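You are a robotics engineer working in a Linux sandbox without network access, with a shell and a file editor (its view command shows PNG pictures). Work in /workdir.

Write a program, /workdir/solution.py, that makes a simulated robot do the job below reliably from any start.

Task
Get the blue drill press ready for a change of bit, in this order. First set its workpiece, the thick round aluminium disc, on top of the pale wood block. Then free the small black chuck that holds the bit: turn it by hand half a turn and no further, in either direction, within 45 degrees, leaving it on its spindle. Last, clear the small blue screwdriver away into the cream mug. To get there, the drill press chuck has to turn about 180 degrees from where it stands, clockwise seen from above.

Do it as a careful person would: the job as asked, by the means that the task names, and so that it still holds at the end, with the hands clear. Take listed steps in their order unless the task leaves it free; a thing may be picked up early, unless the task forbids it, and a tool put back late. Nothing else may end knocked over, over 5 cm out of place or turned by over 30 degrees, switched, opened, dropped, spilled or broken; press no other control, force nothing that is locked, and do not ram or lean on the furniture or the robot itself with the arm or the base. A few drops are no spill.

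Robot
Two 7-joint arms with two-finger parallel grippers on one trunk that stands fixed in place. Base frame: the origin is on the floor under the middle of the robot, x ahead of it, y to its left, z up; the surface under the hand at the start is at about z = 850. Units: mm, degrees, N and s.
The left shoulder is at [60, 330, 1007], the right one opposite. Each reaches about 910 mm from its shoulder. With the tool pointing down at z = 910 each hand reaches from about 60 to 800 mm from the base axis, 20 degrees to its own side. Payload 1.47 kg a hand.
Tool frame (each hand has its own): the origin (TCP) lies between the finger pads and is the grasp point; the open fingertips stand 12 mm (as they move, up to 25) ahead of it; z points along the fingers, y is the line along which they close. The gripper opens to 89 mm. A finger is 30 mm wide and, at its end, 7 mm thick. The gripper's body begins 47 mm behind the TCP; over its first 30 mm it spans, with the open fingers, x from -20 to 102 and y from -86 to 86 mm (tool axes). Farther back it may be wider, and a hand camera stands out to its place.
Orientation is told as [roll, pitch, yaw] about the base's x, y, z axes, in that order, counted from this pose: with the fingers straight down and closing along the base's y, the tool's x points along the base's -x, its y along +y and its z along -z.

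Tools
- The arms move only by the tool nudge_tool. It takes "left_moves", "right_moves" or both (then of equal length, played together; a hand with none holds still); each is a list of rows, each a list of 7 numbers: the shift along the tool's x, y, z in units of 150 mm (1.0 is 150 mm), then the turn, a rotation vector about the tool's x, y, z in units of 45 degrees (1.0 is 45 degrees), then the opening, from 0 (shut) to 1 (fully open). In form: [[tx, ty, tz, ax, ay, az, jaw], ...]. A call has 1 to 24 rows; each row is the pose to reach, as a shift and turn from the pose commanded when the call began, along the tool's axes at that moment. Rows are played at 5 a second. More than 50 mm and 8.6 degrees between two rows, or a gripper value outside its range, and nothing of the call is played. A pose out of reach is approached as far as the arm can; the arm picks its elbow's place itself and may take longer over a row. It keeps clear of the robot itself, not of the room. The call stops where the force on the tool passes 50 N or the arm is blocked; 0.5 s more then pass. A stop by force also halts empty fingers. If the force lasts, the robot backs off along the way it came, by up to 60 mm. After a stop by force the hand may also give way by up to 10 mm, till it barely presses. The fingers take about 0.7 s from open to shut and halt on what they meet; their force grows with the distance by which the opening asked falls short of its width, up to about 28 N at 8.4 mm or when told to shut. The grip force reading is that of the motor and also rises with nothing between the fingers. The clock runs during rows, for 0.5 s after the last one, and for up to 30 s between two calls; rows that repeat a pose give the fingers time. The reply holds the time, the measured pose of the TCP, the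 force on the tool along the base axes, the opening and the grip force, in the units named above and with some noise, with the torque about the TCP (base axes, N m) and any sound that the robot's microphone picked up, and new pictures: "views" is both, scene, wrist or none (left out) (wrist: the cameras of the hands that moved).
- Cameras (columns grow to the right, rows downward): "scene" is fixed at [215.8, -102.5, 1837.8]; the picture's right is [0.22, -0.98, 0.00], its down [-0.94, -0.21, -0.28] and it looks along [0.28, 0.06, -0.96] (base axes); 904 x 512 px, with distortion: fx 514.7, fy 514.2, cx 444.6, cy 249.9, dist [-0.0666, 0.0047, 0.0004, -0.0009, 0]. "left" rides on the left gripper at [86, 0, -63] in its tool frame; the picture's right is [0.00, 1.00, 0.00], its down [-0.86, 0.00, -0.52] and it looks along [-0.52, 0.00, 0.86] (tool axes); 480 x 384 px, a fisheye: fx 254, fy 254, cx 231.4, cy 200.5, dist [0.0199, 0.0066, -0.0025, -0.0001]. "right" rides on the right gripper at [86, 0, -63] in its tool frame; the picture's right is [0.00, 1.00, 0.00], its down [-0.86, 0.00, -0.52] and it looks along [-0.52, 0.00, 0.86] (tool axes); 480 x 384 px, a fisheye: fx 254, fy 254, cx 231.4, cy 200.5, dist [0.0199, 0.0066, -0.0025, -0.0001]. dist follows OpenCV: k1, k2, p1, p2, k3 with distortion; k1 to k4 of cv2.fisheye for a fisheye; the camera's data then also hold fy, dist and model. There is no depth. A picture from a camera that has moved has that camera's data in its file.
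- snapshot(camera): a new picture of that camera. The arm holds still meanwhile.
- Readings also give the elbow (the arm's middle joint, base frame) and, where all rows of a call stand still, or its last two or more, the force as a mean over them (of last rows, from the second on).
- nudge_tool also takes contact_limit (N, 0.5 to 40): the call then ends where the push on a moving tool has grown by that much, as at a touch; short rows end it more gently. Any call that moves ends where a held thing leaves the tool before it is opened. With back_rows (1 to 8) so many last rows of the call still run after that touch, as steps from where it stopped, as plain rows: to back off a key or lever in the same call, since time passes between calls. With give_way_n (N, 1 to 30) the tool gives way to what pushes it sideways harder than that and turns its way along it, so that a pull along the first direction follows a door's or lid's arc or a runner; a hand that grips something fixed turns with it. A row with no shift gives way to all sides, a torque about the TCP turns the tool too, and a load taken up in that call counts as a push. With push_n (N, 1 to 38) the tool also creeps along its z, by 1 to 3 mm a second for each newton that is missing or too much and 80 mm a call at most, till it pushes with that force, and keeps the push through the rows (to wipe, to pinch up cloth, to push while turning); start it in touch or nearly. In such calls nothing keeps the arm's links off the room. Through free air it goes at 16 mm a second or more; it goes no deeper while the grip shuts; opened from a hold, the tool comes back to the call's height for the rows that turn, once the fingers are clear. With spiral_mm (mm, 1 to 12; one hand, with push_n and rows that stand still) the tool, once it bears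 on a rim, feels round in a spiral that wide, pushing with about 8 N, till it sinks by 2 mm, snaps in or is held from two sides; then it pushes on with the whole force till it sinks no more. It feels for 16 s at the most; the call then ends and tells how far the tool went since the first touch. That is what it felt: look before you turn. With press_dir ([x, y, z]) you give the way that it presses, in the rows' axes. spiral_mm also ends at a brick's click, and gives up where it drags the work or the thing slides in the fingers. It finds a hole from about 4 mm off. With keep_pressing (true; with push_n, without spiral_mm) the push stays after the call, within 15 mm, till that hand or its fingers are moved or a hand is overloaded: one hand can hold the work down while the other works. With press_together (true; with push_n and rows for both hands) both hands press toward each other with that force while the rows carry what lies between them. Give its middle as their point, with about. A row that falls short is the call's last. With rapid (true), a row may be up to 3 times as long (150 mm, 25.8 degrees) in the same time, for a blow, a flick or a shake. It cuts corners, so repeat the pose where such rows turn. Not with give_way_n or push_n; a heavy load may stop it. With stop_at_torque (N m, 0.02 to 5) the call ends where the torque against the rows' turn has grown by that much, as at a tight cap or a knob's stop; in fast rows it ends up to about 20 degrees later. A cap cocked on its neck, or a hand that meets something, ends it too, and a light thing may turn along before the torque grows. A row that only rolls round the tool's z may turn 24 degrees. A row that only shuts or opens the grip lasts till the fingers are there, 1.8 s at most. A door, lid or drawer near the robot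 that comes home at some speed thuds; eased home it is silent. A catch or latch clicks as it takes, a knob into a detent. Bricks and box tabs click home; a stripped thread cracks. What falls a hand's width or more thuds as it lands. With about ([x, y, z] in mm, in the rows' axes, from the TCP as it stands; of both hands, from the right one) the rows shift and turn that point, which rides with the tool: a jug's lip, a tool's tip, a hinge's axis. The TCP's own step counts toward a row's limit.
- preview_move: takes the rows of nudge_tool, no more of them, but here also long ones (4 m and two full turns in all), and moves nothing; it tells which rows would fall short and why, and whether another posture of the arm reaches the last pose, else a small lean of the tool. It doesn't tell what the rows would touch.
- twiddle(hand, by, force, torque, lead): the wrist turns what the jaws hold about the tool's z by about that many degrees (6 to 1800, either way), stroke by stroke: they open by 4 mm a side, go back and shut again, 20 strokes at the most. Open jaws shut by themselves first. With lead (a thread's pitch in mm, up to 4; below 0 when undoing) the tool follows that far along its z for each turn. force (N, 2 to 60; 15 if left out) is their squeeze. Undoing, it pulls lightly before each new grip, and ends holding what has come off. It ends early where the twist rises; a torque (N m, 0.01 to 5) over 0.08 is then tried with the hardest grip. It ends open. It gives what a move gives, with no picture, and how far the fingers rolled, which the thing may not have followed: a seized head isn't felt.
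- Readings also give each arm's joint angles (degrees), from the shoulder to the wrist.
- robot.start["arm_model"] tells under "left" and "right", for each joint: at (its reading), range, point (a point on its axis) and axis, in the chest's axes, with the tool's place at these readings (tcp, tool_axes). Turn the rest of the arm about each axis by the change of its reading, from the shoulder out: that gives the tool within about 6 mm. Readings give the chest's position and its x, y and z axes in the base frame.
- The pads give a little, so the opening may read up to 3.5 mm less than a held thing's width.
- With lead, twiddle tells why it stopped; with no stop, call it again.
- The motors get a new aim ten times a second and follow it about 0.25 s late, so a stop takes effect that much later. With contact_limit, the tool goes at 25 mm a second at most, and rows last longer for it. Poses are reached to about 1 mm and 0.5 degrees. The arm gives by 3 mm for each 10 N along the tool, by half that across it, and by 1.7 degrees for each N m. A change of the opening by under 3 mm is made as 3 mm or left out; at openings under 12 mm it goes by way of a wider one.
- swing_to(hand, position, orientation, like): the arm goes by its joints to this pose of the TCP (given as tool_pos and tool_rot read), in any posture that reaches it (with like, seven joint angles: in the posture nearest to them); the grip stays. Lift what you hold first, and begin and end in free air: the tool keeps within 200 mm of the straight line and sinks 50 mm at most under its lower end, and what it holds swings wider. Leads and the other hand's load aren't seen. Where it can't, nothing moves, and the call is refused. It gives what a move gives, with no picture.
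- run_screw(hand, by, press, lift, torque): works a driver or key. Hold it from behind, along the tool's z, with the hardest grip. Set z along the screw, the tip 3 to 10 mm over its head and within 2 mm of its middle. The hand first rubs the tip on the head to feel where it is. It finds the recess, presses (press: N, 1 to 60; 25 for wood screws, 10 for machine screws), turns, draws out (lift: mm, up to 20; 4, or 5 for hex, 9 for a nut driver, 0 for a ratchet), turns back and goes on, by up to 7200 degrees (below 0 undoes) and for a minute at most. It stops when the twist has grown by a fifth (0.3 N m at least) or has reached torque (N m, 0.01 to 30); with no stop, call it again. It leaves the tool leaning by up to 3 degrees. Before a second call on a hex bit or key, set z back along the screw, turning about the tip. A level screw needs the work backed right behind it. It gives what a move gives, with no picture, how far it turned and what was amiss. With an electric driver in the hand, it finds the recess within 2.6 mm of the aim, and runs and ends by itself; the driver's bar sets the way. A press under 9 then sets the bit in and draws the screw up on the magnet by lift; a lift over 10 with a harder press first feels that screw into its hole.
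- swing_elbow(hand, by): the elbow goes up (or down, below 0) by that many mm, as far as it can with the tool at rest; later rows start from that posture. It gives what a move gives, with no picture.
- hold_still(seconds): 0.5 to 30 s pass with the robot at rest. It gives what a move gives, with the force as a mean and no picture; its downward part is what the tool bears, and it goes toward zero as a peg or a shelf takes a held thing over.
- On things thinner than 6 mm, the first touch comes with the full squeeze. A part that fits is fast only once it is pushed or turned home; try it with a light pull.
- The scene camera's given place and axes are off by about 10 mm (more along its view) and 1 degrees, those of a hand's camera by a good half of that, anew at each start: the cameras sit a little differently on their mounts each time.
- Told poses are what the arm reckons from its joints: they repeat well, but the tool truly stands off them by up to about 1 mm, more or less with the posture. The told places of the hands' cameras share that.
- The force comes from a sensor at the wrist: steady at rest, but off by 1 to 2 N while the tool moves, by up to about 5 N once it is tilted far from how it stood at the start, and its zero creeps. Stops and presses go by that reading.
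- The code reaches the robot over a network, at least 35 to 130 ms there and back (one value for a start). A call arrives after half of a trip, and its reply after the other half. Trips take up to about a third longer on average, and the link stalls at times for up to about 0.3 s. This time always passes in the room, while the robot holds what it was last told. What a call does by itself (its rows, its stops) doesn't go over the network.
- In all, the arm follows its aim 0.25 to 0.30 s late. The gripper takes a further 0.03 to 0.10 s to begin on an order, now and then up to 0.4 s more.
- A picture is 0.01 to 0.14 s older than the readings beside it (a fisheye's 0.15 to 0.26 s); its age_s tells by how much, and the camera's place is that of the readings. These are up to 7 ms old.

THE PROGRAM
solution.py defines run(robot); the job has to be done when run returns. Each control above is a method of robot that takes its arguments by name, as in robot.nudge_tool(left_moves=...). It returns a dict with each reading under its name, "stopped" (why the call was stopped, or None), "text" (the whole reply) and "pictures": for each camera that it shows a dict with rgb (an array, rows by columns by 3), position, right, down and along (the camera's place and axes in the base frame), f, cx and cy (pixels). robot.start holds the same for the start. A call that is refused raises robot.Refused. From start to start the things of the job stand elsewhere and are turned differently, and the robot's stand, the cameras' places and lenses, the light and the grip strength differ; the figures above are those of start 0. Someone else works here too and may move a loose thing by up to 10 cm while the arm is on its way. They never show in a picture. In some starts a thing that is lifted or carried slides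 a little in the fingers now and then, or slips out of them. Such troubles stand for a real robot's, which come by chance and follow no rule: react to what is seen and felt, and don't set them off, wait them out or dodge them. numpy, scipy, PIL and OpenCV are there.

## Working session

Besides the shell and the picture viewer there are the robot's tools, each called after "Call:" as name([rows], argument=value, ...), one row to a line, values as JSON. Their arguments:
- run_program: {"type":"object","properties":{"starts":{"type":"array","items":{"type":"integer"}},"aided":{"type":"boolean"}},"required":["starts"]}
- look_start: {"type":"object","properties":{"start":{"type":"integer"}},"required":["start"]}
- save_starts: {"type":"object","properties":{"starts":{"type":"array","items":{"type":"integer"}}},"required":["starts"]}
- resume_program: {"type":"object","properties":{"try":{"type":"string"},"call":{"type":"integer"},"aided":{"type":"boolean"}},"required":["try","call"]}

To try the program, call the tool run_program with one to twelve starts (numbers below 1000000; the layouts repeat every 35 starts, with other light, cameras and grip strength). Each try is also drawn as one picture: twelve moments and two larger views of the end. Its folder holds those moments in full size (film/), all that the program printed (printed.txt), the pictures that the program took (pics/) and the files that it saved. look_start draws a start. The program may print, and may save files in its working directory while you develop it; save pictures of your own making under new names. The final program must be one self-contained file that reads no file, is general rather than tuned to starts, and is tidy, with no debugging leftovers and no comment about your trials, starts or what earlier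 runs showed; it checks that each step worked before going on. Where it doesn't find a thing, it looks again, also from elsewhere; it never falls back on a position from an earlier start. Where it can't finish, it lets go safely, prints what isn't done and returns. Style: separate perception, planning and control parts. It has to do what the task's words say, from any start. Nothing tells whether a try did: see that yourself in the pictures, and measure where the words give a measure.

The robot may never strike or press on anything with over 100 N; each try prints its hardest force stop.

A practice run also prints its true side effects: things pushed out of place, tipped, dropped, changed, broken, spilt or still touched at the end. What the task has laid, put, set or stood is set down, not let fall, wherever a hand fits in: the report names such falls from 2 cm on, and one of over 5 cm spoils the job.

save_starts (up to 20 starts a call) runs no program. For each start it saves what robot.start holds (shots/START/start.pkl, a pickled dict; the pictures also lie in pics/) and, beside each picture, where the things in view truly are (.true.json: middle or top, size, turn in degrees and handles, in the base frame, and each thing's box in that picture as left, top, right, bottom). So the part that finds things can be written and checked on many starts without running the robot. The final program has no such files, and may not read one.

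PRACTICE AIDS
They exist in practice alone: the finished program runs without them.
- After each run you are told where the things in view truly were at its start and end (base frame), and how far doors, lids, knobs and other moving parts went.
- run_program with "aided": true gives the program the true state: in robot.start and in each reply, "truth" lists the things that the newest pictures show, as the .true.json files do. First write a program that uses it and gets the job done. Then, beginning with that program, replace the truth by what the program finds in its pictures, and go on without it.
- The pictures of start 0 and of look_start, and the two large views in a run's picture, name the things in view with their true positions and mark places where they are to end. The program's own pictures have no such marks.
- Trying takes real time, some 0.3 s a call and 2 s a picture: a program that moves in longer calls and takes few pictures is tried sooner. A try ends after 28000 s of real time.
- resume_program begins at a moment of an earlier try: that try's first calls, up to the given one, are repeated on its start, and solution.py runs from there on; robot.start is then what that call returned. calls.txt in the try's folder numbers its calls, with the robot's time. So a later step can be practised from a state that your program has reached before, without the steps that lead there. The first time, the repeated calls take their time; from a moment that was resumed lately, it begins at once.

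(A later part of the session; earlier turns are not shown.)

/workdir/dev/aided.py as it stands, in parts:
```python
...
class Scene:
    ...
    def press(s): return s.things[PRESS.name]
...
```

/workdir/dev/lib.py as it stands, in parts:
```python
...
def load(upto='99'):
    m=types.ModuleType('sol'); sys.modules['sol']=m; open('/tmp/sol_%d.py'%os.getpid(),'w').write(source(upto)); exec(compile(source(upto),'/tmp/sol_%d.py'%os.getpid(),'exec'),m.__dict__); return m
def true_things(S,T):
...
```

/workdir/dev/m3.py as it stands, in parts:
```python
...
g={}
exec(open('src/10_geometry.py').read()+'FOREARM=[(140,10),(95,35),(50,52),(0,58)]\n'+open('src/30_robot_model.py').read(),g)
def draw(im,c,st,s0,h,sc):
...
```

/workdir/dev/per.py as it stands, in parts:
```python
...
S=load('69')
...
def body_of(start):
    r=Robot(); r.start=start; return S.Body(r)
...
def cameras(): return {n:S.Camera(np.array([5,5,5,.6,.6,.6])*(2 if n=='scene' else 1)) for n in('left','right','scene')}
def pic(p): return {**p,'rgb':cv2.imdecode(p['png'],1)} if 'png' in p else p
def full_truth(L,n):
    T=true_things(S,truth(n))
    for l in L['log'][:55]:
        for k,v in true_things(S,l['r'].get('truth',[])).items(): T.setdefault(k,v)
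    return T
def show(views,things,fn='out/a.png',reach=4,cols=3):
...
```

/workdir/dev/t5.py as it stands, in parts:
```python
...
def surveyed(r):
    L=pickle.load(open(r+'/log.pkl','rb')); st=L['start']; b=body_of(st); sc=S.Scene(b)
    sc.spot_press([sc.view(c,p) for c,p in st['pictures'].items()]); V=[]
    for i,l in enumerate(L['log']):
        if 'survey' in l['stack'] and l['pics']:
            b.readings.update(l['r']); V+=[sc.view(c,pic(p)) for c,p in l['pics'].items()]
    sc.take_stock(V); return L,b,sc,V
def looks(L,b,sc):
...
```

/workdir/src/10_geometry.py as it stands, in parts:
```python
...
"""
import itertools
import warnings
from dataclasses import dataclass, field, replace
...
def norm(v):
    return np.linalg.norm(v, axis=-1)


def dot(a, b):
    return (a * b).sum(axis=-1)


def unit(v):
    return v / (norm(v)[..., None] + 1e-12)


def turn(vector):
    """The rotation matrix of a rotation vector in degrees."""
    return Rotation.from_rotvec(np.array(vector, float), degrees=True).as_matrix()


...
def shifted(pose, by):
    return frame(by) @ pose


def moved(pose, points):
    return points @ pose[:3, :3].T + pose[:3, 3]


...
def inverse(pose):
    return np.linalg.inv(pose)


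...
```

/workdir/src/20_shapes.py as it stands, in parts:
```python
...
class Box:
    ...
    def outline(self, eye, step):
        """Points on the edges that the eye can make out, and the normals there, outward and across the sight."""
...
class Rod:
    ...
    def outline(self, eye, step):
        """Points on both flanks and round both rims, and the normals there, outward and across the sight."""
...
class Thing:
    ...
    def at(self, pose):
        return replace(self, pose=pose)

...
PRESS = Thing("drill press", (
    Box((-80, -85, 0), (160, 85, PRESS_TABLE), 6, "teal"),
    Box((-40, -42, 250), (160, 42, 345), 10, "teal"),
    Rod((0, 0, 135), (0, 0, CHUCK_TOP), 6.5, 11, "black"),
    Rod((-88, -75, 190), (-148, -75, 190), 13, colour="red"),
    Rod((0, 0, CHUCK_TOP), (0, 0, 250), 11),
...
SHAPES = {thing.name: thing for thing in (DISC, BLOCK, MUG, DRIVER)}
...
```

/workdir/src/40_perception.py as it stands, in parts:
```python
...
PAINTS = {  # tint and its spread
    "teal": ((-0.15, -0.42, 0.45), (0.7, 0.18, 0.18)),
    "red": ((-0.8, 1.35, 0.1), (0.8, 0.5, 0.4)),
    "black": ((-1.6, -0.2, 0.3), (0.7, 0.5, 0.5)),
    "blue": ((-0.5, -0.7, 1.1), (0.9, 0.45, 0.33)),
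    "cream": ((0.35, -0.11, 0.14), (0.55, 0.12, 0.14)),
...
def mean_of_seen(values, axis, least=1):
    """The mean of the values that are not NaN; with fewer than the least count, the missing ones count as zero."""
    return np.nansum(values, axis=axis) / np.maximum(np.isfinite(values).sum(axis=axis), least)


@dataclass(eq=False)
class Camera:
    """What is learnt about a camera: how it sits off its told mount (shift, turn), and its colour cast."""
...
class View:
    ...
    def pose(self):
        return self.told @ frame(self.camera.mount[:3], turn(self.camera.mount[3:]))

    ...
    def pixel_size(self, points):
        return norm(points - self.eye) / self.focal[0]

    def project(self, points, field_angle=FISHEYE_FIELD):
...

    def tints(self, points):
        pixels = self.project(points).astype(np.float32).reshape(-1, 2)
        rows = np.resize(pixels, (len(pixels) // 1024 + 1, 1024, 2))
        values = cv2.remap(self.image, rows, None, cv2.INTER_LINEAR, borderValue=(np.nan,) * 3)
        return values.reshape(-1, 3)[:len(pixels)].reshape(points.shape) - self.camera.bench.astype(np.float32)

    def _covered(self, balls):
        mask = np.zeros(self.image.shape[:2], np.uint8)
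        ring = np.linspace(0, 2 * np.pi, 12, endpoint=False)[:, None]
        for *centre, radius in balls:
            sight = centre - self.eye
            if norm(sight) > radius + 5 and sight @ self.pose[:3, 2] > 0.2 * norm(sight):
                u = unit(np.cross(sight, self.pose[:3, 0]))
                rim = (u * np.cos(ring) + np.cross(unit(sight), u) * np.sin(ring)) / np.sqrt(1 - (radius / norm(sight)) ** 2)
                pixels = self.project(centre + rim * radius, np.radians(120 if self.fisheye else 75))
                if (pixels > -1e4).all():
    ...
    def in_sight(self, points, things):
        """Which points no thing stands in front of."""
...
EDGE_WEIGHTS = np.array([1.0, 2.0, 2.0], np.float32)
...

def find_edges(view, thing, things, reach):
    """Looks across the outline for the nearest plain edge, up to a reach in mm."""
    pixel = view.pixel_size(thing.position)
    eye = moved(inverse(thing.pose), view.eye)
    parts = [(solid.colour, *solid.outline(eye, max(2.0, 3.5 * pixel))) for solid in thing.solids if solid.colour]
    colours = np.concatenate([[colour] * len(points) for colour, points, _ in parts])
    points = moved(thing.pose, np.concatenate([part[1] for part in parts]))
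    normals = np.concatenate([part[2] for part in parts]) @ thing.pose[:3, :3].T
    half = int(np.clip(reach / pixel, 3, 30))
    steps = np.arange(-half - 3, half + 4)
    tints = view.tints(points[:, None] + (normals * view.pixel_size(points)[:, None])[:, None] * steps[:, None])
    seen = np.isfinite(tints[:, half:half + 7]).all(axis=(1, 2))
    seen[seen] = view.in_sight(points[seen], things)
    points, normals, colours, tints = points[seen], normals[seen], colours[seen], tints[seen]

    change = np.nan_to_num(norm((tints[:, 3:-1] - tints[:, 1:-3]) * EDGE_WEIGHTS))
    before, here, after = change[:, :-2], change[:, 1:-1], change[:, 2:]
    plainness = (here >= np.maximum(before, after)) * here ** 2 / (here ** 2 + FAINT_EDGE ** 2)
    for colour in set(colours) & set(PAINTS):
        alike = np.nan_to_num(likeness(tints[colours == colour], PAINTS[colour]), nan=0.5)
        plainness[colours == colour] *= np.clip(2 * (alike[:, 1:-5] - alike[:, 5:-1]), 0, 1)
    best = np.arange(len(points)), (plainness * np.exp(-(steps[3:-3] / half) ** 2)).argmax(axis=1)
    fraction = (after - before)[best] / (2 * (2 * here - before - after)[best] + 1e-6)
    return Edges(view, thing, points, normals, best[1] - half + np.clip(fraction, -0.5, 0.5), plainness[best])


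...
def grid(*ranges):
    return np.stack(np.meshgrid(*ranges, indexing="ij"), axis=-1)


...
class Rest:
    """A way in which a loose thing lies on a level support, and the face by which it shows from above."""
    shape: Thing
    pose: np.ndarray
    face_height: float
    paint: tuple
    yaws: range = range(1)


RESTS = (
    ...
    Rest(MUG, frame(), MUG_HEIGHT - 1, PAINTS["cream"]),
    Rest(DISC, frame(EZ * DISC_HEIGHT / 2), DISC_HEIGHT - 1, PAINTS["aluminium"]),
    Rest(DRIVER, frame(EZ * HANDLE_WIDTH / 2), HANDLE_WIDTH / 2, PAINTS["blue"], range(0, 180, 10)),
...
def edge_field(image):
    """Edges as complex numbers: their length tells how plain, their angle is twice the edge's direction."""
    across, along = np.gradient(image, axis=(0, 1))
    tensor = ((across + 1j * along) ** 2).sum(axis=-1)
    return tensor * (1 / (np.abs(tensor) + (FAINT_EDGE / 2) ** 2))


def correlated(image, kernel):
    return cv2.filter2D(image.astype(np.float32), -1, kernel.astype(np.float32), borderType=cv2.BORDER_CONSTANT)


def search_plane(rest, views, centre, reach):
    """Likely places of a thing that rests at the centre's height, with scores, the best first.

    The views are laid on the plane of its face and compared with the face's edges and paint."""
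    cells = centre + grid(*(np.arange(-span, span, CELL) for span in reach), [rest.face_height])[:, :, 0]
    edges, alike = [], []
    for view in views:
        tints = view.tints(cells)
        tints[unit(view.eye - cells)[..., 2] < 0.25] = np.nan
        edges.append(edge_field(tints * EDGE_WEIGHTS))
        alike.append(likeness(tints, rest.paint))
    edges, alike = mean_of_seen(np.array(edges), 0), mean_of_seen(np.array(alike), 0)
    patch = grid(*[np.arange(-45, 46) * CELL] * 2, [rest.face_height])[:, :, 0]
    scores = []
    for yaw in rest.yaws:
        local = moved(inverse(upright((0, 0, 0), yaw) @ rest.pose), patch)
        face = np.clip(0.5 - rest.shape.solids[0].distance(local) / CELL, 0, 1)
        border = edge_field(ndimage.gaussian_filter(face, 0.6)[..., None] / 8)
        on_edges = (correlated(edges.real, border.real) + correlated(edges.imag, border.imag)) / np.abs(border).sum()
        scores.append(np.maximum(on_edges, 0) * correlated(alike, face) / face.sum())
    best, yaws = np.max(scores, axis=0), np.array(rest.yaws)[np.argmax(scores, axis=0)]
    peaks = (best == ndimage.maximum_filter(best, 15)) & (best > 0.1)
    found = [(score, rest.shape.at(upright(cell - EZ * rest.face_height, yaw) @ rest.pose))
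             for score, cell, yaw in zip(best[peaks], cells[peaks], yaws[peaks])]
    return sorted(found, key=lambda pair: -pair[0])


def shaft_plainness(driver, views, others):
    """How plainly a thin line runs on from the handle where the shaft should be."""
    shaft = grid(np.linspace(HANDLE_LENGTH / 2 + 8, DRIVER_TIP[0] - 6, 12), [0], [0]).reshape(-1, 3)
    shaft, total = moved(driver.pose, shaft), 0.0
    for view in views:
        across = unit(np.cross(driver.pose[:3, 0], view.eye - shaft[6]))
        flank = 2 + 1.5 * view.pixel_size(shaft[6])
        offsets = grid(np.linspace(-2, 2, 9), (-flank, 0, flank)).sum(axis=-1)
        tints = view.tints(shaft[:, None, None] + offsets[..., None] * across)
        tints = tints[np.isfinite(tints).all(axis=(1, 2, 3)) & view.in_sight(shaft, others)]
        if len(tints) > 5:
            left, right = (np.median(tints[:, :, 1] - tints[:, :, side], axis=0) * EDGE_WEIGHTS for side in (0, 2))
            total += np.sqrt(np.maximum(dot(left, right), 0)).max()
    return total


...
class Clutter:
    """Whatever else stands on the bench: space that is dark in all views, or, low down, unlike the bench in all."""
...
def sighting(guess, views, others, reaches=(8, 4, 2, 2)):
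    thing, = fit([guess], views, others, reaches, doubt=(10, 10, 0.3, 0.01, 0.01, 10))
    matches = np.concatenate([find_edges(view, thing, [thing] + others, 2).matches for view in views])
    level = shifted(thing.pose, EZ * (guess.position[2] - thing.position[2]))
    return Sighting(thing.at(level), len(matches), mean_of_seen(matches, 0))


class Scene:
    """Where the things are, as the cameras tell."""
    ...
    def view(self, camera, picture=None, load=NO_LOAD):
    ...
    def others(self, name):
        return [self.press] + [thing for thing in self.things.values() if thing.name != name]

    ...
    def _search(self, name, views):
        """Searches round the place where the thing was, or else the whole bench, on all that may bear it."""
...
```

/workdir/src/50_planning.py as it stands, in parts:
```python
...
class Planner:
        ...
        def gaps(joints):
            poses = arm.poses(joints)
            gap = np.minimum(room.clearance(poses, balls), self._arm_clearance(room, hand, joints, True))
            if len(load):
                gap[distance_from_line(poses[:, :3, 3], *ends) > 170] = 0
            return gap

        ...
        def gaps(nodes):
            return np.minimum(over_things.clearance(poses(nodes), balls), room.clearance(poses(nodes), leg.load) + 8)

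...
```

```bash
cd /workdir && export OMP_NUM_THREADS=1 && python3 - <<'E'
p='src/40_perception.py'; s=open(p).read()
s=s.replace('''        scores.append(np.maximum(on_edges, 0) * correlated(alike, face) / face.sum())
''','''        scores.append(np.maximum(on_edges, 0) * correlated(alike, face) / face.sum())
    scores = np.array(scores) * np.minimum(1, ndimage.uniform_filter(alike, 3) / rest.least_at_middle)
''')
s=s.replace('''    yaws: range = range(1)
''','''    yaws: range = range(1)
    least_at_middle: float = 1e-6
''')
s=s.replace('''DISC_HEIGHT - 1, PAINTS["aluminium"]),''','''DISC_HEIGHT - 1, PAINTS["aluminium"], least_at_middle=0.6),''')
open(p,'w').write(s)
E
cat > dev/cache.py <<'E'
from t5 import *
RUNS=['runs/008_start0']+[f'runs/010_start{i}' for i in range(1,9)]+[f'runs/011_start{i}' for i in range(9,20)]+[f'runs/012_start{i}' for i in range(20,32)]
def cached(r):
    f='out/c_'+r[5:]+'.pkl'
    if not os.path.exists(f):
        L,b,sc,V=surveyed(r); pickle.dump(({k:(c.mount,c.bench) for k,c in sc.cameras.items()},sc.press.pose,{k:t.pose for k,t in sc.things.items()},sc.clutter.corner,sc.clutter.gaps.astype(np.float32)),open(f,'wb'))
    L=pickle.load(open(r+'/log.pkl','rb')); b=body_of(L['start']); sc=S.Scene(b); C,P,T,corner,gaps=pickle.load(open(f,'rb'))
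    for k,(m,be) in C.items(): sc.cameras[k].mount,sc.cameras[k].bench=m,be
    sc.press=S.PRESS.at(P); sc.things={k:S.SHAPES[k].at(p) for k,p in T.items()}; sc.lost=set(); sc.clutter=S.Clutter.__new__(S.Clutter); sc.clutter.corner,sc.clutter.gaps=corner,gaps
    return L,b,sc
def survey_views(L,b,sc):
    V=[]
    for l in L['log']:
        if 'survey' in l['stack'] and l['pics']:
            b.readings.update(l['r']); V+=[sc.view(c,pic(p)) for c,p in l['pics'].items()]
    return V
if __name__=='__main__':
    for r in RUNS[int(sys.argv[1])::2]:
        L,b,sc=cached(r); T=full_truth(L,int(r.split('start')[1])); V=survey_views(L,b,sc); good=dict(sc.things); out=[]
        for vs in (V,V[-1:],V[3:4]):
            sc.things={k:v for k,v in good.items() if k!='disc'}; sc._search('disc',vs)
            out.append([(round(float(s),2),int(np.linalg.norm(x.thing.position-T['disc'].position))) for s,x in sc.debug[:2]])
        print(r[5:],[round(float(np.linalg.norm(v.position-T[k].position)),1) for k,v in good.items()],*out,flush=True)
E
rm -f out/c_*; time (python3 dev/cache.py 0 > out/a.txt 2>&1 & python3 dev/cache.py 1 >out/b.txt 2>&1; wait); cat out/a.txt out/b.txt
```

```text
008_start0 [1.2, 0.8, 2.9, 1.1] [(0.73, 2), (0.25, 526)] [(0.72, 2), (0.18, 524)] [(0.47, 2), (0.31, 358)]
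010_start2 [0.5, 1.0, 1.4, 0.6] [(0.76, 1), (0.32, 527)] [(0.82, 1), (0.28, 526)] [(0.82, 2), (0.33, 528)]
010_start4 [0.8, 1.8, 0.8, 1.6] [(0.7, 0), (0.21, 526)] [(0.8, 0), (0.22, 526)] [(0.34, 3), (0.27, 526)]
010_start6 [1.0, 0.6, 0.5, 0.8] [(0.71, 0), (0.44, 530)] [(0.6, 1), (0.2, 291)] [(0.32, 3), (0.26, 350)]
010_start8 [1.4, 0.4, 2.2, 1.5] [(0.76, 2), (0.3, 526)] [(0.82, 1), (0.24, 317)] [(0.77, 2), (0.26, 525)]
011_start10 [0.3, 1.2, 1.1, 1.3] [(0.72, 0), (0.25, 527)] [(0.77, 1), (0.25, 527)] [(0.5, 4), (0.25, 357)]
011_start12 [0.5, 1.1, 0.5, 0.7] [(0.63, 0), (0.26, 525)] [(0.74, 1), (0.26, 528)] [(0.65, 2), (0.27, 380)]
011_start14 [0.3, 1.1, 1.0, 0.7] [(0.76, 1), (0.31, 528)] [(0.84, 1), (0.4, 528)] [(0.67, 3), (0.36, 525)]
011_start16 [1.2, 1.8, 0.9, 0.7] [(0.67, 0), (0.26, 528)] [(0.79, 2), (0.23, 350)] [(0.52, 2), (0.31, 351)]
011_start18 [3.4, 0.7, 3.1, 1.3] [(0.71, 2), (0.28, 528)] [(0.75, 3), (0.32, 528)] [(0.51, 3), (0.31, 196)]
012_start20 [0.6, 1.9, 1.0, 1.2] [(0.62, 0), (0.25, 526)] [(0.78, 9), (0.22, 530)] [(0.72, 2), (0.31, 526)]
012_start22 [0.7, 1.3, 1.7, 1.0] [(0.75, 1), (0.34, 528)] [(0.8, 1), (0.29, 522)] [(0.45, 3), (0.23, 394)]
012_start24 [1.6, 1.8, 0.7, 2.2] [(0.74, 0), (0.36, 529)] [(0.78, 2), (0.23, 293)] [(0.39, 3), (0.24, 526)]
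012_start26 [0.8, 2.9, 1.3, 0.6] [(0.74, 1), (0.45, 528)] [(0.74, 1), (0.33, 528)] [(0.46, 5), (0.26, 107)]
012_start28 [2.0, 0.3, 2.1, 0.7] [(0.75, 1), (0.39, 528)] [(0.81, 1), (0.25, 152)] [(0.34, 523), (0.33, 3)]
012_start30 [0.9, 1.6, 1.7, 1.4] [(0.62, 1), (0.3, 527)] [(0.79, 1), (0.29, 527)] [(0.75, 1), (0.28, 392)]
010_start1 [0.5, 1.4, 1.7, 0.9] [(0.7, 1), (0.27, 528)] [(0.72, 1), (0.24, 434)] [(0.7, 3), (0.25, 528)]
010_start3 [1.2, 2.9, 1.2, 0.6] [(0.71, 1), (0.14, 523)] [(0.71, 1), (0.23, 315)] [(0.55, 1), (0.29, 399)]
010_start5 [2.3, 0.7, 1.1, 0.4] [(0.71, 0), (0.27, 529)] [(0.72, 1), (0.2, 356)] [(0.61, 4), (0.25, 399)]
010_start7 [0.4, 2.1, 1.3, 0.8] [(0.68, 1), (0.26, 526)] [(0.62, 1), (0.18, 525)] [(0.34, 331), (0.21, 261)]
011_start9 [2.3, 1.5, 2.5, 1.6] [(0.74, 2), (0.41, 528)] [(0.81, 4), (0.46, 524)] [(0.55, 4), (0.33, 433)]
011_start11 [0.3, 0.9, 0.8, 1.5] [(0.76, 0), (0.29, 529)] [(0.79, 0), (0.43, 523)] [(0.53, 3), (0.31, 408)]
011_start13 [0.4, 0.8, 0.7, 0.9] [(0.71, 0), (0.25, 524)] [(0.78, 0), (0.3, 527)] [(0.71, 3), (0.28, 345)]
011_start15 [1.3, 1.7, 0.6, 0.4] [(0.77, 0), (0.48, 529)] [(0.81, 2), (0.43, 526)] [(0.62, 2), (0.45, 529)]
011_start17 [1.1, 2.1, 0.3, 1.4] [(0.68, 0), (0.23, 529)] [(0.77, 0), (0.34, 528)] [(0.48, 3), (0.38, 526)]
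011_start19 [0.9, 2.0, 0.7, 0.8] [(0.7, 0), (0.15, 525)] [(0.78, 2), (0.22, 332)] [(0.64, 4), (0.29, 414)]
012_start21 [3.4, 2.5, 1.7, 1.3] [(0.75, 1), (0.36, 529)] [(0.79, 2), (0.3, 526)] [(0.49, 3), (0.29, 140)]
012_start23 [1.2, 1.9, 2.3, 0.4] [(0.79, 2), (0.54, 530)] [(0.84, 3), (0.57, 526)] [(0.61, 3), (0.42, 530)]
012_start25 [2.4, 0.7, 2.9, 1.1] [(0.61, 2), (0.18, 528)] [(0.72, 3), (0.2, 527)] [(0.32, 2), (0.32, 429)]
012_start27 [0.8, 2.0, 2.2, 1.0] [(0.71, 2), (0.35, 528)] [(0.79, 2), (0.33, 527)] [(0.69, 3), (0.27, 329)]
012_start29 [1.0, 0.3, 1.3, 0.8] [(0.69, 1), (0.3, 526)] [(0.69, 0), (0.24, 352)] [(0.3, 407), (0.29, 3)]
012_start31 [0.9, 1.9, 1.7, 0.6] [(0.75, 1), (0.31, 527)] [(0.77, 1), (0.18, 295)] [(0.46, 2), (0.31, 526)]
real	2m48.984s
user	4m57.541s
sys	0m4.224s
```

```bash
cd /workdir && export OMP_NUM_THREADS=1 && python3 - <<'E'
p='src/40_perception.py'; s=open(p).read()
s=s.replace('''    scores = np.array(scores) * np.minimum(1, ndimage.uniform_filter(alike, 3) / rest.least_at_middle)
    best, yaws = np.max(scores, axis=0), np.array(rest.yaws)[np.argmax(scores, axis=0)]
''','''    best, yaws = np.max(scores, axis=0), np.array(rest.yaws)[np.argmax(scores, axis=0)]
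    if rest.plain:
        best *= np.minimum(1, 1.25 - ndimage.uniform_filter(np.abs(edges), 11))
''')
s=s.replace('''    least_at_middle: float = 1e-6
''','''    plain: bool = False
''')
s=s.replace('''least_at_middle=0.6),''','''plain=True),''')
open(p,'w').write(s)
E
time (python3 dev/cache.py 0 > out/a.txt 2>&1 & python3 dev/cache.py 1 >out/b.txt 2>&1; wait); cat out/a.txt out/b.txt | sed 's/\[[0-9., ]*\]//' | cut -c10-
```

```text
0  [(0.73, 2), (0.23, 526)] [(0.7, 2), (0.12, 218)] [(0.47, 2), (0.31, 358)]
2  [(0.76, 1), (0.33, 527)] [(0.82, 1), (0.18, 526)] [(0.82, 2), (0.29, 425)]
4  [(0.7, 0), (0.22, 526)] [(0.8, 0), (0.18, 322)] [(0.34, 3), (0.22, 304)]
6  [(0.71, 0), (0.36, 530)] [(0.6, 1), (0.2, 302)] [(0.32, 3), (0.28, 391)]
8  [(0.76, 2), (0.28, 526)] [(0.82, 1), (0.15, 357)] [(0.77, 2), (0.26, 312)]
10  [(0.72, 0), (0.2, 527)] [(0.74, 1), (0.16, 527)] [(0.5, 4), (0.21, 352)]
12  [(0.63, 0), (0.23, 528)] [(0.74, 1), (0.18, 522)] [(0.65, 2), (0.28, 380)]
14  [(0.76, 1), (0.28, 528)] [(0.84, 1), (0.22, 523)] [(0.67, 3), (0.22, 438)]
16  [(0.67, 0), (0.2, 528)] [(0.79, 2), (0.23, 350)] [(0.52, 2), (0.24, 351)]
18  [(0.71, 2), (0.29, 529)] [(0.75, 3), (0.29, 191)] [(0.51, 3), (0.29, 196)]
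20  [(0.62, 0), (0.24, 526)] [(0.78, 9), (0.16, 529)] [(0.72, 2), (0.25, 335)]
22  [(0.75, 1), (0.29, 528)] [(0.8, 1), (0.18, 521)] [(0.45, 3), (0.26, 421)]
24  [(0.74, 0), (0.3, 529)] [(0.78, 2), (0.18, 293)] [(0.39, 3), (0.18, 372)]
26  [(0.74, 1), (0.34, 528)] [(0.74, 1), (0.2, 528)] [(0.46, 5), (0.25, 85)]
28  [(0.75, 1), (0.37, 528)] [(0.81, 1), (0.26, 152)] [(0.33, 3), (0.21, 527)]
30  [(0.62, 1), (0.24, 527)] [(0.79, 1), (0.18, 528)] [(0.75, 1), (0.31, 392)]
1  [(0.7, 1), (0.27, 528)] [(0.72, 1), (0.23, 324)] [(0.7, 3), (0.23, 449)]
3  [(0.71, 1), (0.14, 525)] [(0.71, 1), (0.23, 315)] [(0.55, 1), (0.27, 399)]
5  [(0.71, 0), (0.28, 529)] [(0.72, 1), (0.16, 356)] [(0.61, 4), (0.25, 399)]
7  [(0.68, 1), (0.24, 523)] [(0.62, 1), (0.24, 337)] [(0.24, 331), (0.23, 355)]
9  [(0.74, 2), (0.32, 528)] [(0.81, 4), (0.32, 431)] [(0.55, 4), (0.33, 433)]
11  [(0.76, 0), (0.26, 529)] [(0.79, 0), (0.23, 527)] [(0.53, 3), (0.28, 409)]
13  [(0.71, 0), (0.21, 527)] [(0.78, 0), (0.17, 526)] [(0.71, 3), (0.28, 345)]
15  [(0.77, 0), (0.43, 529)] [(0.81, 2), (0.24, 525)] [(0.62, 2), (0.29, 297)]
17  [(0.68, 0), (0.21, 529)] [(0.77, 0), (0.26, 351)] [(0.48, 3), (0.24, 426)]
19  [(0.7, 0), (0.17, 525)] [(0.78, 2), (0.22, 332)] [(0.64, 4), (0.25, 414)]
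21  [(0.75, 1), (0.3, 529)] [(0.79, 2), (0.21, 169)] [(0.49, 3), (0.29, 169)]
23  [(0.79, 2), (0.43, 530)] [(0.84, 3), (0.36, 147)] [(0.61, 3), (0.28, 157)]
25  [(0.61, 2), (0.2, 528)] [(0.72, 3), (0.14, 521)] [(0.32, 2), (0.27, 429)]
27  [(0.71, 2), (0.29, 528)] [(0.79, 2), (0.21, 354)] [(0.69, 3), (0.27, 329)]
29  [(0.69, 1), (0.27, 526)] [(0.69, 0), (0.24, 352)] [(0.29, 3), (0.28, 407)]
31  [(0.75, 1), (0.3, 527)] [(0.77, 1), (0.18, 295)] [(0.46, 2), (0.31, 208)]
real	0m23.630s
user	0m45.077s
sys	0m0.691s
```

```bash
cd /workdir && export OMP_NUM_THREADS=1 && python3 - <<'E'
p='src/40_perception.py'; s=open(p).read()
s=s.replace('''    edges, alike = mean_of_seen(np.array(edges), 0), mean_of_seen(np.array(alike), 0)
''','''    edges, roughness, alike = (mean_of_seen(np.array(maps), 0) for maps in (edges, np.abs(edges), alike))
''')
s=s.replace("1.25 - ndimage.uniform_filter(np.abs(edges), 11)","1.25 - ndimage.uniform_filter(roughness, 11)")
open(p,'w').write(s)
E
(python3 dev/cache.py 0 > out/a.txt 2>&1 & python3 dev/cache.py 1 >out/b.txt 2>&1; wait); cat out/a.txt out/b.txt | sed 's/\[[0-9., ]*\]//' | cut -c10- | awk 'NR%3==0'
cat > dev/t8.py <<'E'
from cache import *
# sightings of each look's things at the true place and at wrong places, and the searches
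rng=np.random.default_rng(0); rows=[]
for r in RUNS[int(sys.argv[1])::2]:
    L,b,sc=cached(r); T=full_truth(L,int(r.split('start')[1])); stowed=False
    for i,l,V,held in looks(L,b,sc):
        st=l['stack']; step=[s for s in st if s in('move_disc','turn_chuck','stow_driver','finish')][0]; T.update(true_things(S,l['r']['truth']))
        tgt={('move_disc',False):'disc',('move_disc',True):'block',('stow_driver',False):'screwdriver',('stow_driver',True):'mug'}.get((step,bool(held)))
        if not tgt or 'approach' not in st and 'place' not in st: continue
        sc.things={k:T[k] for k in S.SHAPES if not(held and held[1]==k)}
        d=np.linalg.norm(V[0].eye-T[tgt].position); true=T[tgt]
        s=S.sighting(true,V,sc.others(tgt)); sc._search(tgt,V)
        row=dict(r=r,i=i,n=tgt,d=d,pts=s.points,m=s.match,err=np.linalg.norm(s.thing.position-true.position),c=[(sco,x.points,x.match,np.linalg.norm(x.thing.position-true.position)) for sco,x in sc.debug],w=[])
        for dist in(12,20,30,45,70,100):
            g=true.at(S.shifted(true.pose,S.turn(S.EZ*rng.uniform(0,360))@S.EX*dist)); s=S.sighting(g,V,sc.others(tgt))
            row['w'].append((dist,s.points,s.match,np.linalg.norm(s.thing.position-true.position)))
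        rows.append(row)
pickle.dump(rows,open('out/t8_%s.pkl'%sys.argv[1],'wb'))
E
cat > dev/t8r.py <<'E'
import pickle,glob,numpy as np
np.set_printoptions(precision=2,suppress=True,linewidth=200)
rows=sum((pickle.load(open(f,'rb')) for f in glob.glob('out/t8_*')),[])
P=lambda x,q:np.percentile(x,q) if len(x) else None
for n in('disc','block','mug','screwdriver'):
    R=[x for x in rows if x['n']==n]
    print(n,len(R),'dist',P([x['d'] for x in R],[0,50,100]),'pts',P([x['pts'] for x in R],[0,5,50]),'match',P([x['m'] for x in R],[0,5,20,50]),'err',P([x['err'] for x in R],[50,95,100]))
    for k in range(6):
        W=[x['w'][k] for x in R]; bad=[w for w in W if w[3]>5 and w[1]>=16]
        print('   off',W[0][0],'caught',sum(w[3]<=5 for w in W),'unseen',sum(w[1]<16 for w in W),'wrong',len(bad),'match',P([w[2] for w in bad],[50,80,95,100]))
    t=[c for x in R for c in x['c'] if c[3]<8]; f=[c for x in R for c in x['c'] if c[3]>=8 and c[1]>=16]
    print('   search true',len(t),P([c[0] for c in t],[0,5,20,50]),'best',sum(bool(x['c']) and max(x['c'],key=lambda c:c[0]*c[2])[3]<8 for x in R),'false',[np.round(c,2).tolist() for c in sorted(f,key=lambda c:-c[0]*c[2])[:4]])
E
time (python3 dev/t8.py 0 & python3 dev/t8.py 1; wait); python3 dev/t8r.py
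```

```text
4  [(0.7, 0), (0.13, 526)] [(0.8, 0), (0.18, 322)] [(0.34, 3), (0.22, 304)]
10  [(0.72, 0), (0.11, 527)] [(0.74, 1), (0.16, 527)] [(0.5, 4), (0.21, 352)]
16  [(0.67, 0), (0.11, 528)] [(0.79, 2), (0.23, 350)] [(0.52, 2), (0.24, 351)]
22  [(0.75, 1), (0.17, 528)] [(0.8, 1), (0.18, 521)] [(0.45, 3), (0.26, 421)]
28  [(0.75, 1), (0.22, 528)] [(0.81, 1), (0.26, 152)] [(0.33, 3), (0.21, 527)]
3  [(0.71, 1), (0.11, 408)] [(0.71, 1), (0.23, 315)] [(0.55, 1), (0.27, 399)]
9  [(0.74, 2), (0.18, 528)] [(0.81, 4), (0.32, 431)] [(0.55, 4), (0.33, 433)]
15  [(0.77, 0), (0.25, 529)] [(0.81, 2), (0.24, 525)] [(0.62, 2), (0.29, 297)]
21  [(0.75, 1), (0.19, 529)] [(0.79, 2), (0.21, 169)] [(0.49, 3), (0.29, 169)]
27  [(0.71, 2), (0.18, 528)] [(0.79, 2), (0.21, 354)] [(0.69, 3), (0.27, 329)]
disc 93 dist [122.9  218.67 245.  ] pts [ 90.  119.6 140. ] match [0.43 0.64 0.69 0.75] err [1.5  3.31 6.23]
   off 12 caught 30 unseen 0 wrong 63 match [0.52 0.57 0.63 0.68]
   off 20 caught 5 unseen 0 wrong 88 match [0.44 0.51 0.55 0.63]
   off 30 caught 1 unseen 0 wrong 92 match [0.34 0.41 0.46 0.54]
   off 45 caught 0 unseen 0 wrong 93 match [0.35 0.41 0.47 0.57]
   off 70 caught 0 unseen 0 wrong 93 match [0.33 0.4  0.5  0.58]
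   off 100 caught 0 unseen 1 wrong 92 match [0.3  0.38 0.52 0.54]
   search true 84 [0.1  0.13 0.38 0.67] best 81 false [[0.66, 122.0, 0.73, 9.06], [0.29, 124.0, 0.52, 9.22], [0.17, 23.0, 0.72, 219.13], [0.24, 30.0, 0.5, 165.73]]
block 55 dist [118.92 186.65 245.54] pts [ 79.  140.4 336. ] match [0.6  0.7  0.79 0.84] err [1.61 3.07 3.48]
   off 12 caught 12 unseen 0 wrong 43 match [0.6  0.67 0.76 0.81]
   off 20 caught 0 unseen 0 wrong 55 match [0.45 0.58 0.65 0.72]
   off 30 caught 0 unseen 0 wrong 55 match [0.41 0.55 0.64 0.78]
   off 45 caught 0 unseen 0 wrong 55 match [0.36 0.48 0.59 0.68]
   off 70 caught 0 unseen 0 wrong 55 match [0.37 0.46 0.57 0.83]
   off 100 caught 0 unseen 0 wrong 55 match [0.36 0.45 0.55 0.87]
   search true 35 [0.1  0.14 0.22 0.36] best 35 false [[0.39, 246.0, 0.69, 34.09], [0.34, 299.0, 0.57, 138.95], [0.25, 179.0, 0.66, 70.13], [0.27, 248.0, 0.57, 46.1]]
mug 95 dist [145.46 270.23 402.4 ] pts [ 0.   0.7 89. ] match [0.   0.38 0.83 0.89] err [1.64 3.04 6.25]
   off 12 caught 7 unseen 10 wrong 78 match [0.54 0.64 0.77 0.89]
   off 20 caught 0 unseen 9 wrong 86 match [0.42 0.5  0.59 0.69]
   off 30 caught 0 unseen 11 wrong 84 match [0.39 0.49 0.53 0.58]
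   off 45 caught 0 unseen 13 wrong 82 match [0.36 0.42 0.53 0.63]
   off 70 caught 0 unseen 9 wrong 86 match [0.36 0.45 0.53 0.61]
   off 100 caught 0 unseen 9 wrong 86 match [0.34 0.42 0.53 0.67]
   search true 72 [0.11 0.15 0.22 0.38] best 72 false [[0.7, 116.0, 0.78, 9.37], [0.7, 127.0, 0.72, 8.97], [0.19, 79.0, 0.74, 149.82], [0.35, 77.0, 0.38, 137.52]]
screwdriver 74 dist [108.71 163.78 259.69] pts [43.  61.3 82.5] match [0.55 0.72 0.8  0.95] err [1.78 3.33 5.71]
   off 12 caught 46 unseen 0 wrong 28 match [0.67 0.77 0.81 0.85]
   off 20 caught 1 unseen 0 wrong 73 match [0.   0.65 0.74 0.87]
   off 30 caught 0 unseen 1 wrong 73 match [0.   0.46 0.59 0.65]
   off 45 caught 0 unseen 7 wrong 67 match [0.   0.   0.44 0.53]
   off 70 caught 0 unseen 8 wrong 66 match [0.   0.   0.1  0.19]
   off 100 caught 0 unseen 9 wrong 65 match [0.   0.   0.01 0.1 ]
   search true 74 [0.26 0.47 0.55 0.63] best 74 false [[0.15, 70.0, 0.33, 173.7], [0.14, 66.0, 0.33, 198.4], [0.15, 65.0, 0.3, 200.32], [0.15, 70.0, 0.3, 173.9]]
real	1m46.559s
user	3m5.506s
sys	0m0.632s
```

```bash
cd /workdir && export OMP_NUM_THREADS=1 && python3 - <<'E'
p='src/40_perception.py'; s=open(p).read()
s=s.replace('''def find_edges(view, thing, things, reach):
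    """Looks across the outline for the nearest plain edge, up to a reach in mm."""
    pixel = view.pixel_size(thing.position)
    eye = moved(inverse(thing.pose), view.eye)
    parts = [(solid.colour, *solid.outline(eye, max(2.0, 3.5 * pixel))) for solid in thing.solids if solid.colour]
    colours = np.concatenate([[colour] * len(points) for colour, points, _ in parts])
    points = moved(thing.pose, np.concatenate([part[1] for part in parts]))
    normals = np.concatenate([part[2] for part in parts]) @ thing.pose[:3, :3].T
    half = int(np.clip(reach / pixel, 3, 30))
    steps = np.arange(-half - 3, half + 4)
    tints = view.tints(points[:, None] + (normals * view.pixel_size(points)[:, None])[:, None] * steps[:, None])
    seen = np.isfinite(tints[:, half:half + 7]).all(axis=(1, 2))
    seen[seen] = view.in_sight(points[seen], things)
    points, normals, colours, tints = points[seen], normals[seen], colours[seen], tints[seen]
''','''def outline(view, thing, things):
    """The points of a thing's outline that no thing hides from the view, their normals and their solids' colours."""
    eye, step = moved(inverse(thing.pose), view.eye), max(2.0, 3.5 * view.pixel_size(thing.position))
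    parts = [(solid.colour, *solid.outline(eye, step)) for solid in thing.solids if solid.colour]
    colours = np.concatenate([[colour] * len(points) for colour, points, _ in parts])
    points = moved(thing.pose, np.concatenate([part[1] for part in parts]))
    normals = np.concatenate([part[2] for part in parts]) @ thing.pose[:3, :3].T
    seen = view.in_sight(points, things)
    return points[seen], normals[seen], colours[seen]


def find_edges(view, thing, things, reach):
    """Looks across the outline for the nearest plain edge, up to a reach in mm."""
    points, normals, colours = outline(view, thing, things)
    half = int(np.clip(reach / view.pixel_size(thing.position), 3, 30))
    steps = np.arange(-half - 3, half + 4)
    tints = view.tints(points[:, None] + (normals * view.pixel_size(points)[:, None])[:, None] * steps[:, None])
    seen = np.isfinite(tints[:, half:half + 7]).all(axis=(1, 2))
    points, normals, colours, tints = points[seen], normals[seen], colours[seen], tints[seen]
''')
s=s.replace('''def shaft_plainness(''','''def search_shifts(thing, views, others):
    """Level shifts of a thing by up to about 100 mm, with how much speaks for its outline there, the best first."""
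    fine, tiles = grid(*[np.arange(-20, 21, 2.5)] * 2, [0])[:, :, 0], np.arange(-2, 3) * 42.5
    evidence = np.zeros((len(tiles), len(fine), len(tiles), len(fine)))
    for view, (i, x), (j, y) in itertools.product(views, enumerate(tiles), enumerate(tiles)):
        there = thing.at(shifted(thing.pose, (x, y, 0)))
        points, normals, _ = (part[::2] for part in outline(view, there, [there] + others))
        evidence[i, :, j] += np.nansum(view.edge_strength(points + fine[:, :, None], normals) - 0.2, axis=-1)
    evidence = evidence.reshape(len(tiles) * len(fine), -1)
    peaks = np.argwhere((evidence == ndimage.maximum_filter(evidence, 9)) & (evidence > 0))
    found = [(evidence[i, j], thing.at(shifted(thing.pose, (2.5 * i - 105, 2.5 * j - 105, 0)))) for i, j in peaks]
    return sorted(found, key=lambda pair: -pair[0])


def shaft_plainness(''')
s=s.replace('''    def tints(self, points):
        pixels = self.project(points).astype(np.float32).reshape(-1, 2)
        rows = np.resize(pixels, (len(pixels) // 1024 + 1, 1024, 2))
        values = cv2.remap(self.image, rows, None, cv2.INTER_LINEAR, borderValue=(np.nan,) * 3)
        return values.reshape(-1, 3)[:len(pixels)].reshape(points.shape) - self.camera.bench.astype(np.float32)
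''','''    def tints(self, points):
        return looked_up(self.image, self.project(points)) - self.camera.bench.astype(np.float32)

    @functools.cached_property
    def edge_image(self):
        edges = edge_field(cv2.GaussianBlur(self.image, (5, 5), 1) * EDGE_WEIGHTS * 1.5)
        return np.dstack([edges.real, edges.imag]).astype(np.float32)

    def edge_strength(self, points, normals):
        """From 1, where a plain edge runs across the normal, to -1, where one runs along it."""
        pixels, middle = self.project(points), points.mean(axis=(0, 1))
        across = unit(self.project(middle + normals, 3.0) - self.project(middle, 3.0))
        doubled = (across[:, 1] + 1j * across[:, 0]) ** 2
        return dot(looked_up(self.edge_image, pixels), np.column_stack([doubled.real, doubled.imag]))
''')
s=s.replace('''@dataclass(eq=False)
class Camera:''','''def looked_up(image, pixels):
    rows = np.resize(pixels.astype(np.float32), (pixels.size // 2048 + 1, 1024, 2))
    values = cv2.remap(image, rows, None, cv2.INTER_LINEAR, borderValue=(np.nan,) * 3)
    return values.reshape(-1, image.shape[2])[:pixels.size // 2].reshape(*pixels.shape[:-1], image.shape[2])


@dataclass(eq=False)
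class Camera:''')
open(p,'w').write(s)
p='src/10_geometry.py'; s=open(p).read()
s=s.replace("import itertools\n","import functools\nimport itertools\n")
open(p,'w').write(s)
E
cat > dev/t8.py <<'E'
from cache import *
rng=np.random.default_rng(0); rows=[]
for r in RUNS[int(sys.argv[1])::2]:
    L,b,sc=cached(r); T=full_truth(L,int(r.split('start')[1])); stowed=False
    for i,l,V,held in looks(L,b,sc):
        st=l['stack']; step=[s for s in st if s in('move_disc','turn_chuck','stow_driver','finish')][0]; T.update(true_things(S,l['r']['truth']))
        tgt={('move_disc',False):'disc',('move_disc',True):'block',('stow_driver',False):'screwdriver',('stow_driver',True):'mug'}.get((step,bool(held)))
        if not tgt or 'approach' not in st and 'place' not in st: continue
        sc.things={k:T[k] for k in S.SHAPES if not(held and held[1]==k)}; true=T[tgt]; O=sc.others(tgt)
        for dist in(1,rng.uniform(15,100)):
            g=true.at(S.shifted(true.pose,S.turn(S.EZ*rng.uniform(0,360))@S.EX*dist)); t=time.time(); C=S.search_shifts(g,V,O); t=time.time()-t
            c=[]
            for e,x in [(0,g)]+C[:4]:
                s=S.sighting(x,V,O); c.append((e,s.points,s.match,np.linalg.norm(s.thing.position-true.position)))
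            rows.append(dict(r=r,i=i,n=tgt,dist=dist,t=t,c=c,st=st[3:5]))
pickle.dump(rows,open('out/t8_%s.pkl'%sys.argv[1],'wb'))
E
cat > dev/t8r.py <<'E'
import pickle,glob,numpy as np
np.set_printoptions(precision=2,suppress=True,linewidth=200)
rows=sum((pickle.load(open(f,'rb')) for f in glob.glob('out/t8_*')),[])
print('time',np.mean([x['t'] for x in rows]))
for n in('disc','block','mug','screwdriver'):
  for mv in(0,1):
    R=[x for x in rows if x['n']==n and (x['dist']>1)==mv and any(c[1]>=16 and c[3]<8 for c in x['c'])]; A=[x for x in rows if x['n']==n and (x['dist']>1)==mv]
    keys={'ev':lambda c:c[0],'match':lambda c:c[2]*(c[1]>=16),'sum.4':lambda c:c[1]*(c[2]-.4),'sum.5':lambda c:c[1]*(c[2]-.5),'sq':lambda c:c[1]**.5*(c[2]-.45)}
    print(n,mv,len(A),len(R),{k:sum(max(x['c'],key=f)[3]<8 for x in R) for k,f in keys.items()})
    for x in R:
        if max(x['c'],key=keys['sq'])[3]>=8: print('    ',x['r'][5:],x['i'],[np.round(c,2).tolist() for c in x['c'][:4]])
E
time (python3 dev/t8.py 0 & python3 dev/t8.py 1; wait); python3 dev/t8r.py | cut -c1-200
```

```text
time 0.20369006594648872
disc 0 93 93 {'ev': np.int64(89), 'match': np.int64(88), 'sum.4': np.int64(91), 'sum.5': np.int64(91), 'sq': np.int64(91)}
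     010_start7 56 [[0.0, 160.0, 0.43, 6.32], [4.14, 99.0, 0.55, 102.37], [3.89, 61.0, 0.72, 124.4], [3.72, 126.0, 0.6, 97.34]]
     011_start10 78 [[0.0, 156.0, 0.52, 1.3], [11.77, 156.0, 0.52, 1.23], [8.1, 82.0, 0.66, 111.49], [5.75, 56.0, 0.47, 142.63]]
disc 1 93 90 {'ev': np.int64(87), 'match': np.int64(81), 'sum.4': np.int64(87), 'sum.5': np.int64(87), 'sq': np.int64(86)}
     010_start1 63 [[0.0, 151.0, 0.39, 4.22], [15.55, 120.0, 0.62, 15.68], [9.67, 134.0, 0.54, 97.71], [6.22, 137.0, 0.58, 55.94]]
     010_start7 56 [[0.0, 130.0, 0.24, 53.11], [6.16, 125.0, 0.57, 44.96], [4.09, 135.0, 0.66, 90.54], [3.04, 165.0, 0.49, 0.82]]
     011_start14 56 [[0.0, 120.0, 0.35, 98.97], [24.77, 154.0, 0.67, 1.45], [22.57, 154.0, 0.71, 8.01], [11.08, 106.0, 0.44, 104.07]]
     012_start20 59 [[0.0, 145.0, 0.32, 98.89], [10.81, 172.0, 0.6, 1.5], [6.11, 75.0, 0.69, 105.51], [2.34, 35.0, 0.4, 165.89]]
block 0 55 55 {'ev': np.int64(55), 'match': np.int64(52), 'sum.4': np.int64(55), 'sum.5': np.int64(55), 'sq': np.int64(54)}
     012_start21 87 [[0.0, 178.0, 0.79, 2.93], [45.4, 179.0, 0.79, 3.04], [37.78, 129.0, 0.89, 41.11], [37.27, 143.0, 0.83, 9.43]]
block 1 55 55 {'ev': np.int64(55), 'match': np.int64(53), 'sum.4': np.int64(55), 'sum.5': np.int64(55), 'sq': np.int64(54)}
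     012_start21 87 [[0.0, 318.0, 0.32, 60.58], [44.66, 179.0, 0.79, 3.05], [34.32, 158.0, 0.83, 6.09], [29.25, 110.0, 0.91, 87.98]]
mug 0 95 85 {'ev': np.int64(83), 'match': np.int64(82), 'sum.4': np.int64(80), 'sum.5': np.int64(82), 'sq': np.int64(83)}
     012_start20 138 [[0.0, 119.0, 0.68, 4.03], [33.86, 113.0, 0.81, 9.39], [9.05, 103.0, 0.53, 84.59], [4.0, 103.0, 0.34, 73.82]]
     012_start20 142 [[0.0, 111.0, 0.79, 6.28], [35.71, 109.0, 0.82, 9.52], [8.38, 93.0, 0.55, 84.56], [3.34, 105.0, 0.37, 73.36]]
mug 1 95 84 {'ev': np.int64(81), 'match': np.int64(83), 'sum.4': np.int64(78), 'sum.5': np.int64(83), 'sq': np.int64(84)}
screwdriver 0 74 74 {'ev': np.int64(74), 'match': np.int64(74), 'sum.4': np.int64(74), 'sum.5': np.int64(74), 'sq': np.int64(74)}
screwdriver 1 74 74 {'ev': np.int64(74), 'match': np.int64(74), 'sum.4': np.int64(74), 'sum.5': np.int64(74), 'sq': np.int64(74)}
real	2m17.588s
user	4m8.529s
sys	0m1.309s
```

```bash
cd /workdir && export OMP_NUM_THREADS=1 && cat > dev/t9.py <<'E'
from cache import *
ims=[]
for a in sys.argv[1:]:
    r,k=a.split(':'); r='runs/'+r; L,b,sc=cached(r); T=full_truth(L,int(r.split('start')[1]))
    for i,l,V,held in looks(L,b,sc):
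        T.update(true_things(S,l['r']['truth']))
        if i==int(k):
            show(V,[t for n,t in T.items() if not(held and held[1]==n)],cols=2); ims.append(cv2.imread('out/a.png')); print({k:c.mount for k,c in sc.cameras.items()}); break
im=np.concatenate(ims); cv2.imwrite('out/a.png',im)
E
python3 dev/t9.py 010_start7:56 012_start20:138 011_start10:78
```

```text
{'left': array([-4.1, -6.1,  2.4,  0.2, -0.2, -0. ]), 'right': array([0.1, 5. , 8.1, 0.2, 0.4, 0. ]), 'scene': array([ 1.5,  2.1, -8.4,  1. ,  0.5, -0.7])}
{'left': array([ 3.4,  0.2,  0.4, -0.2,  0.1, -0.7]), 'right': array([ 4.8, -3. ,  7.7, -0. ,  0.1, -0.3]), 'scene': array([ 6.1, -0.5, -5. , -1.1, -0.7,  0.2])}
{'left': array([-0.5, -0.5,  2.6, -0.8, -0.1,  0.1]), 'right': array([ 0.8, -4.1,  3. ,  0. ,  0. ,  0.1]), 'scene': array([-5.2,  0.7, -9.7, -0.4,  0.4, -0.1])}
```

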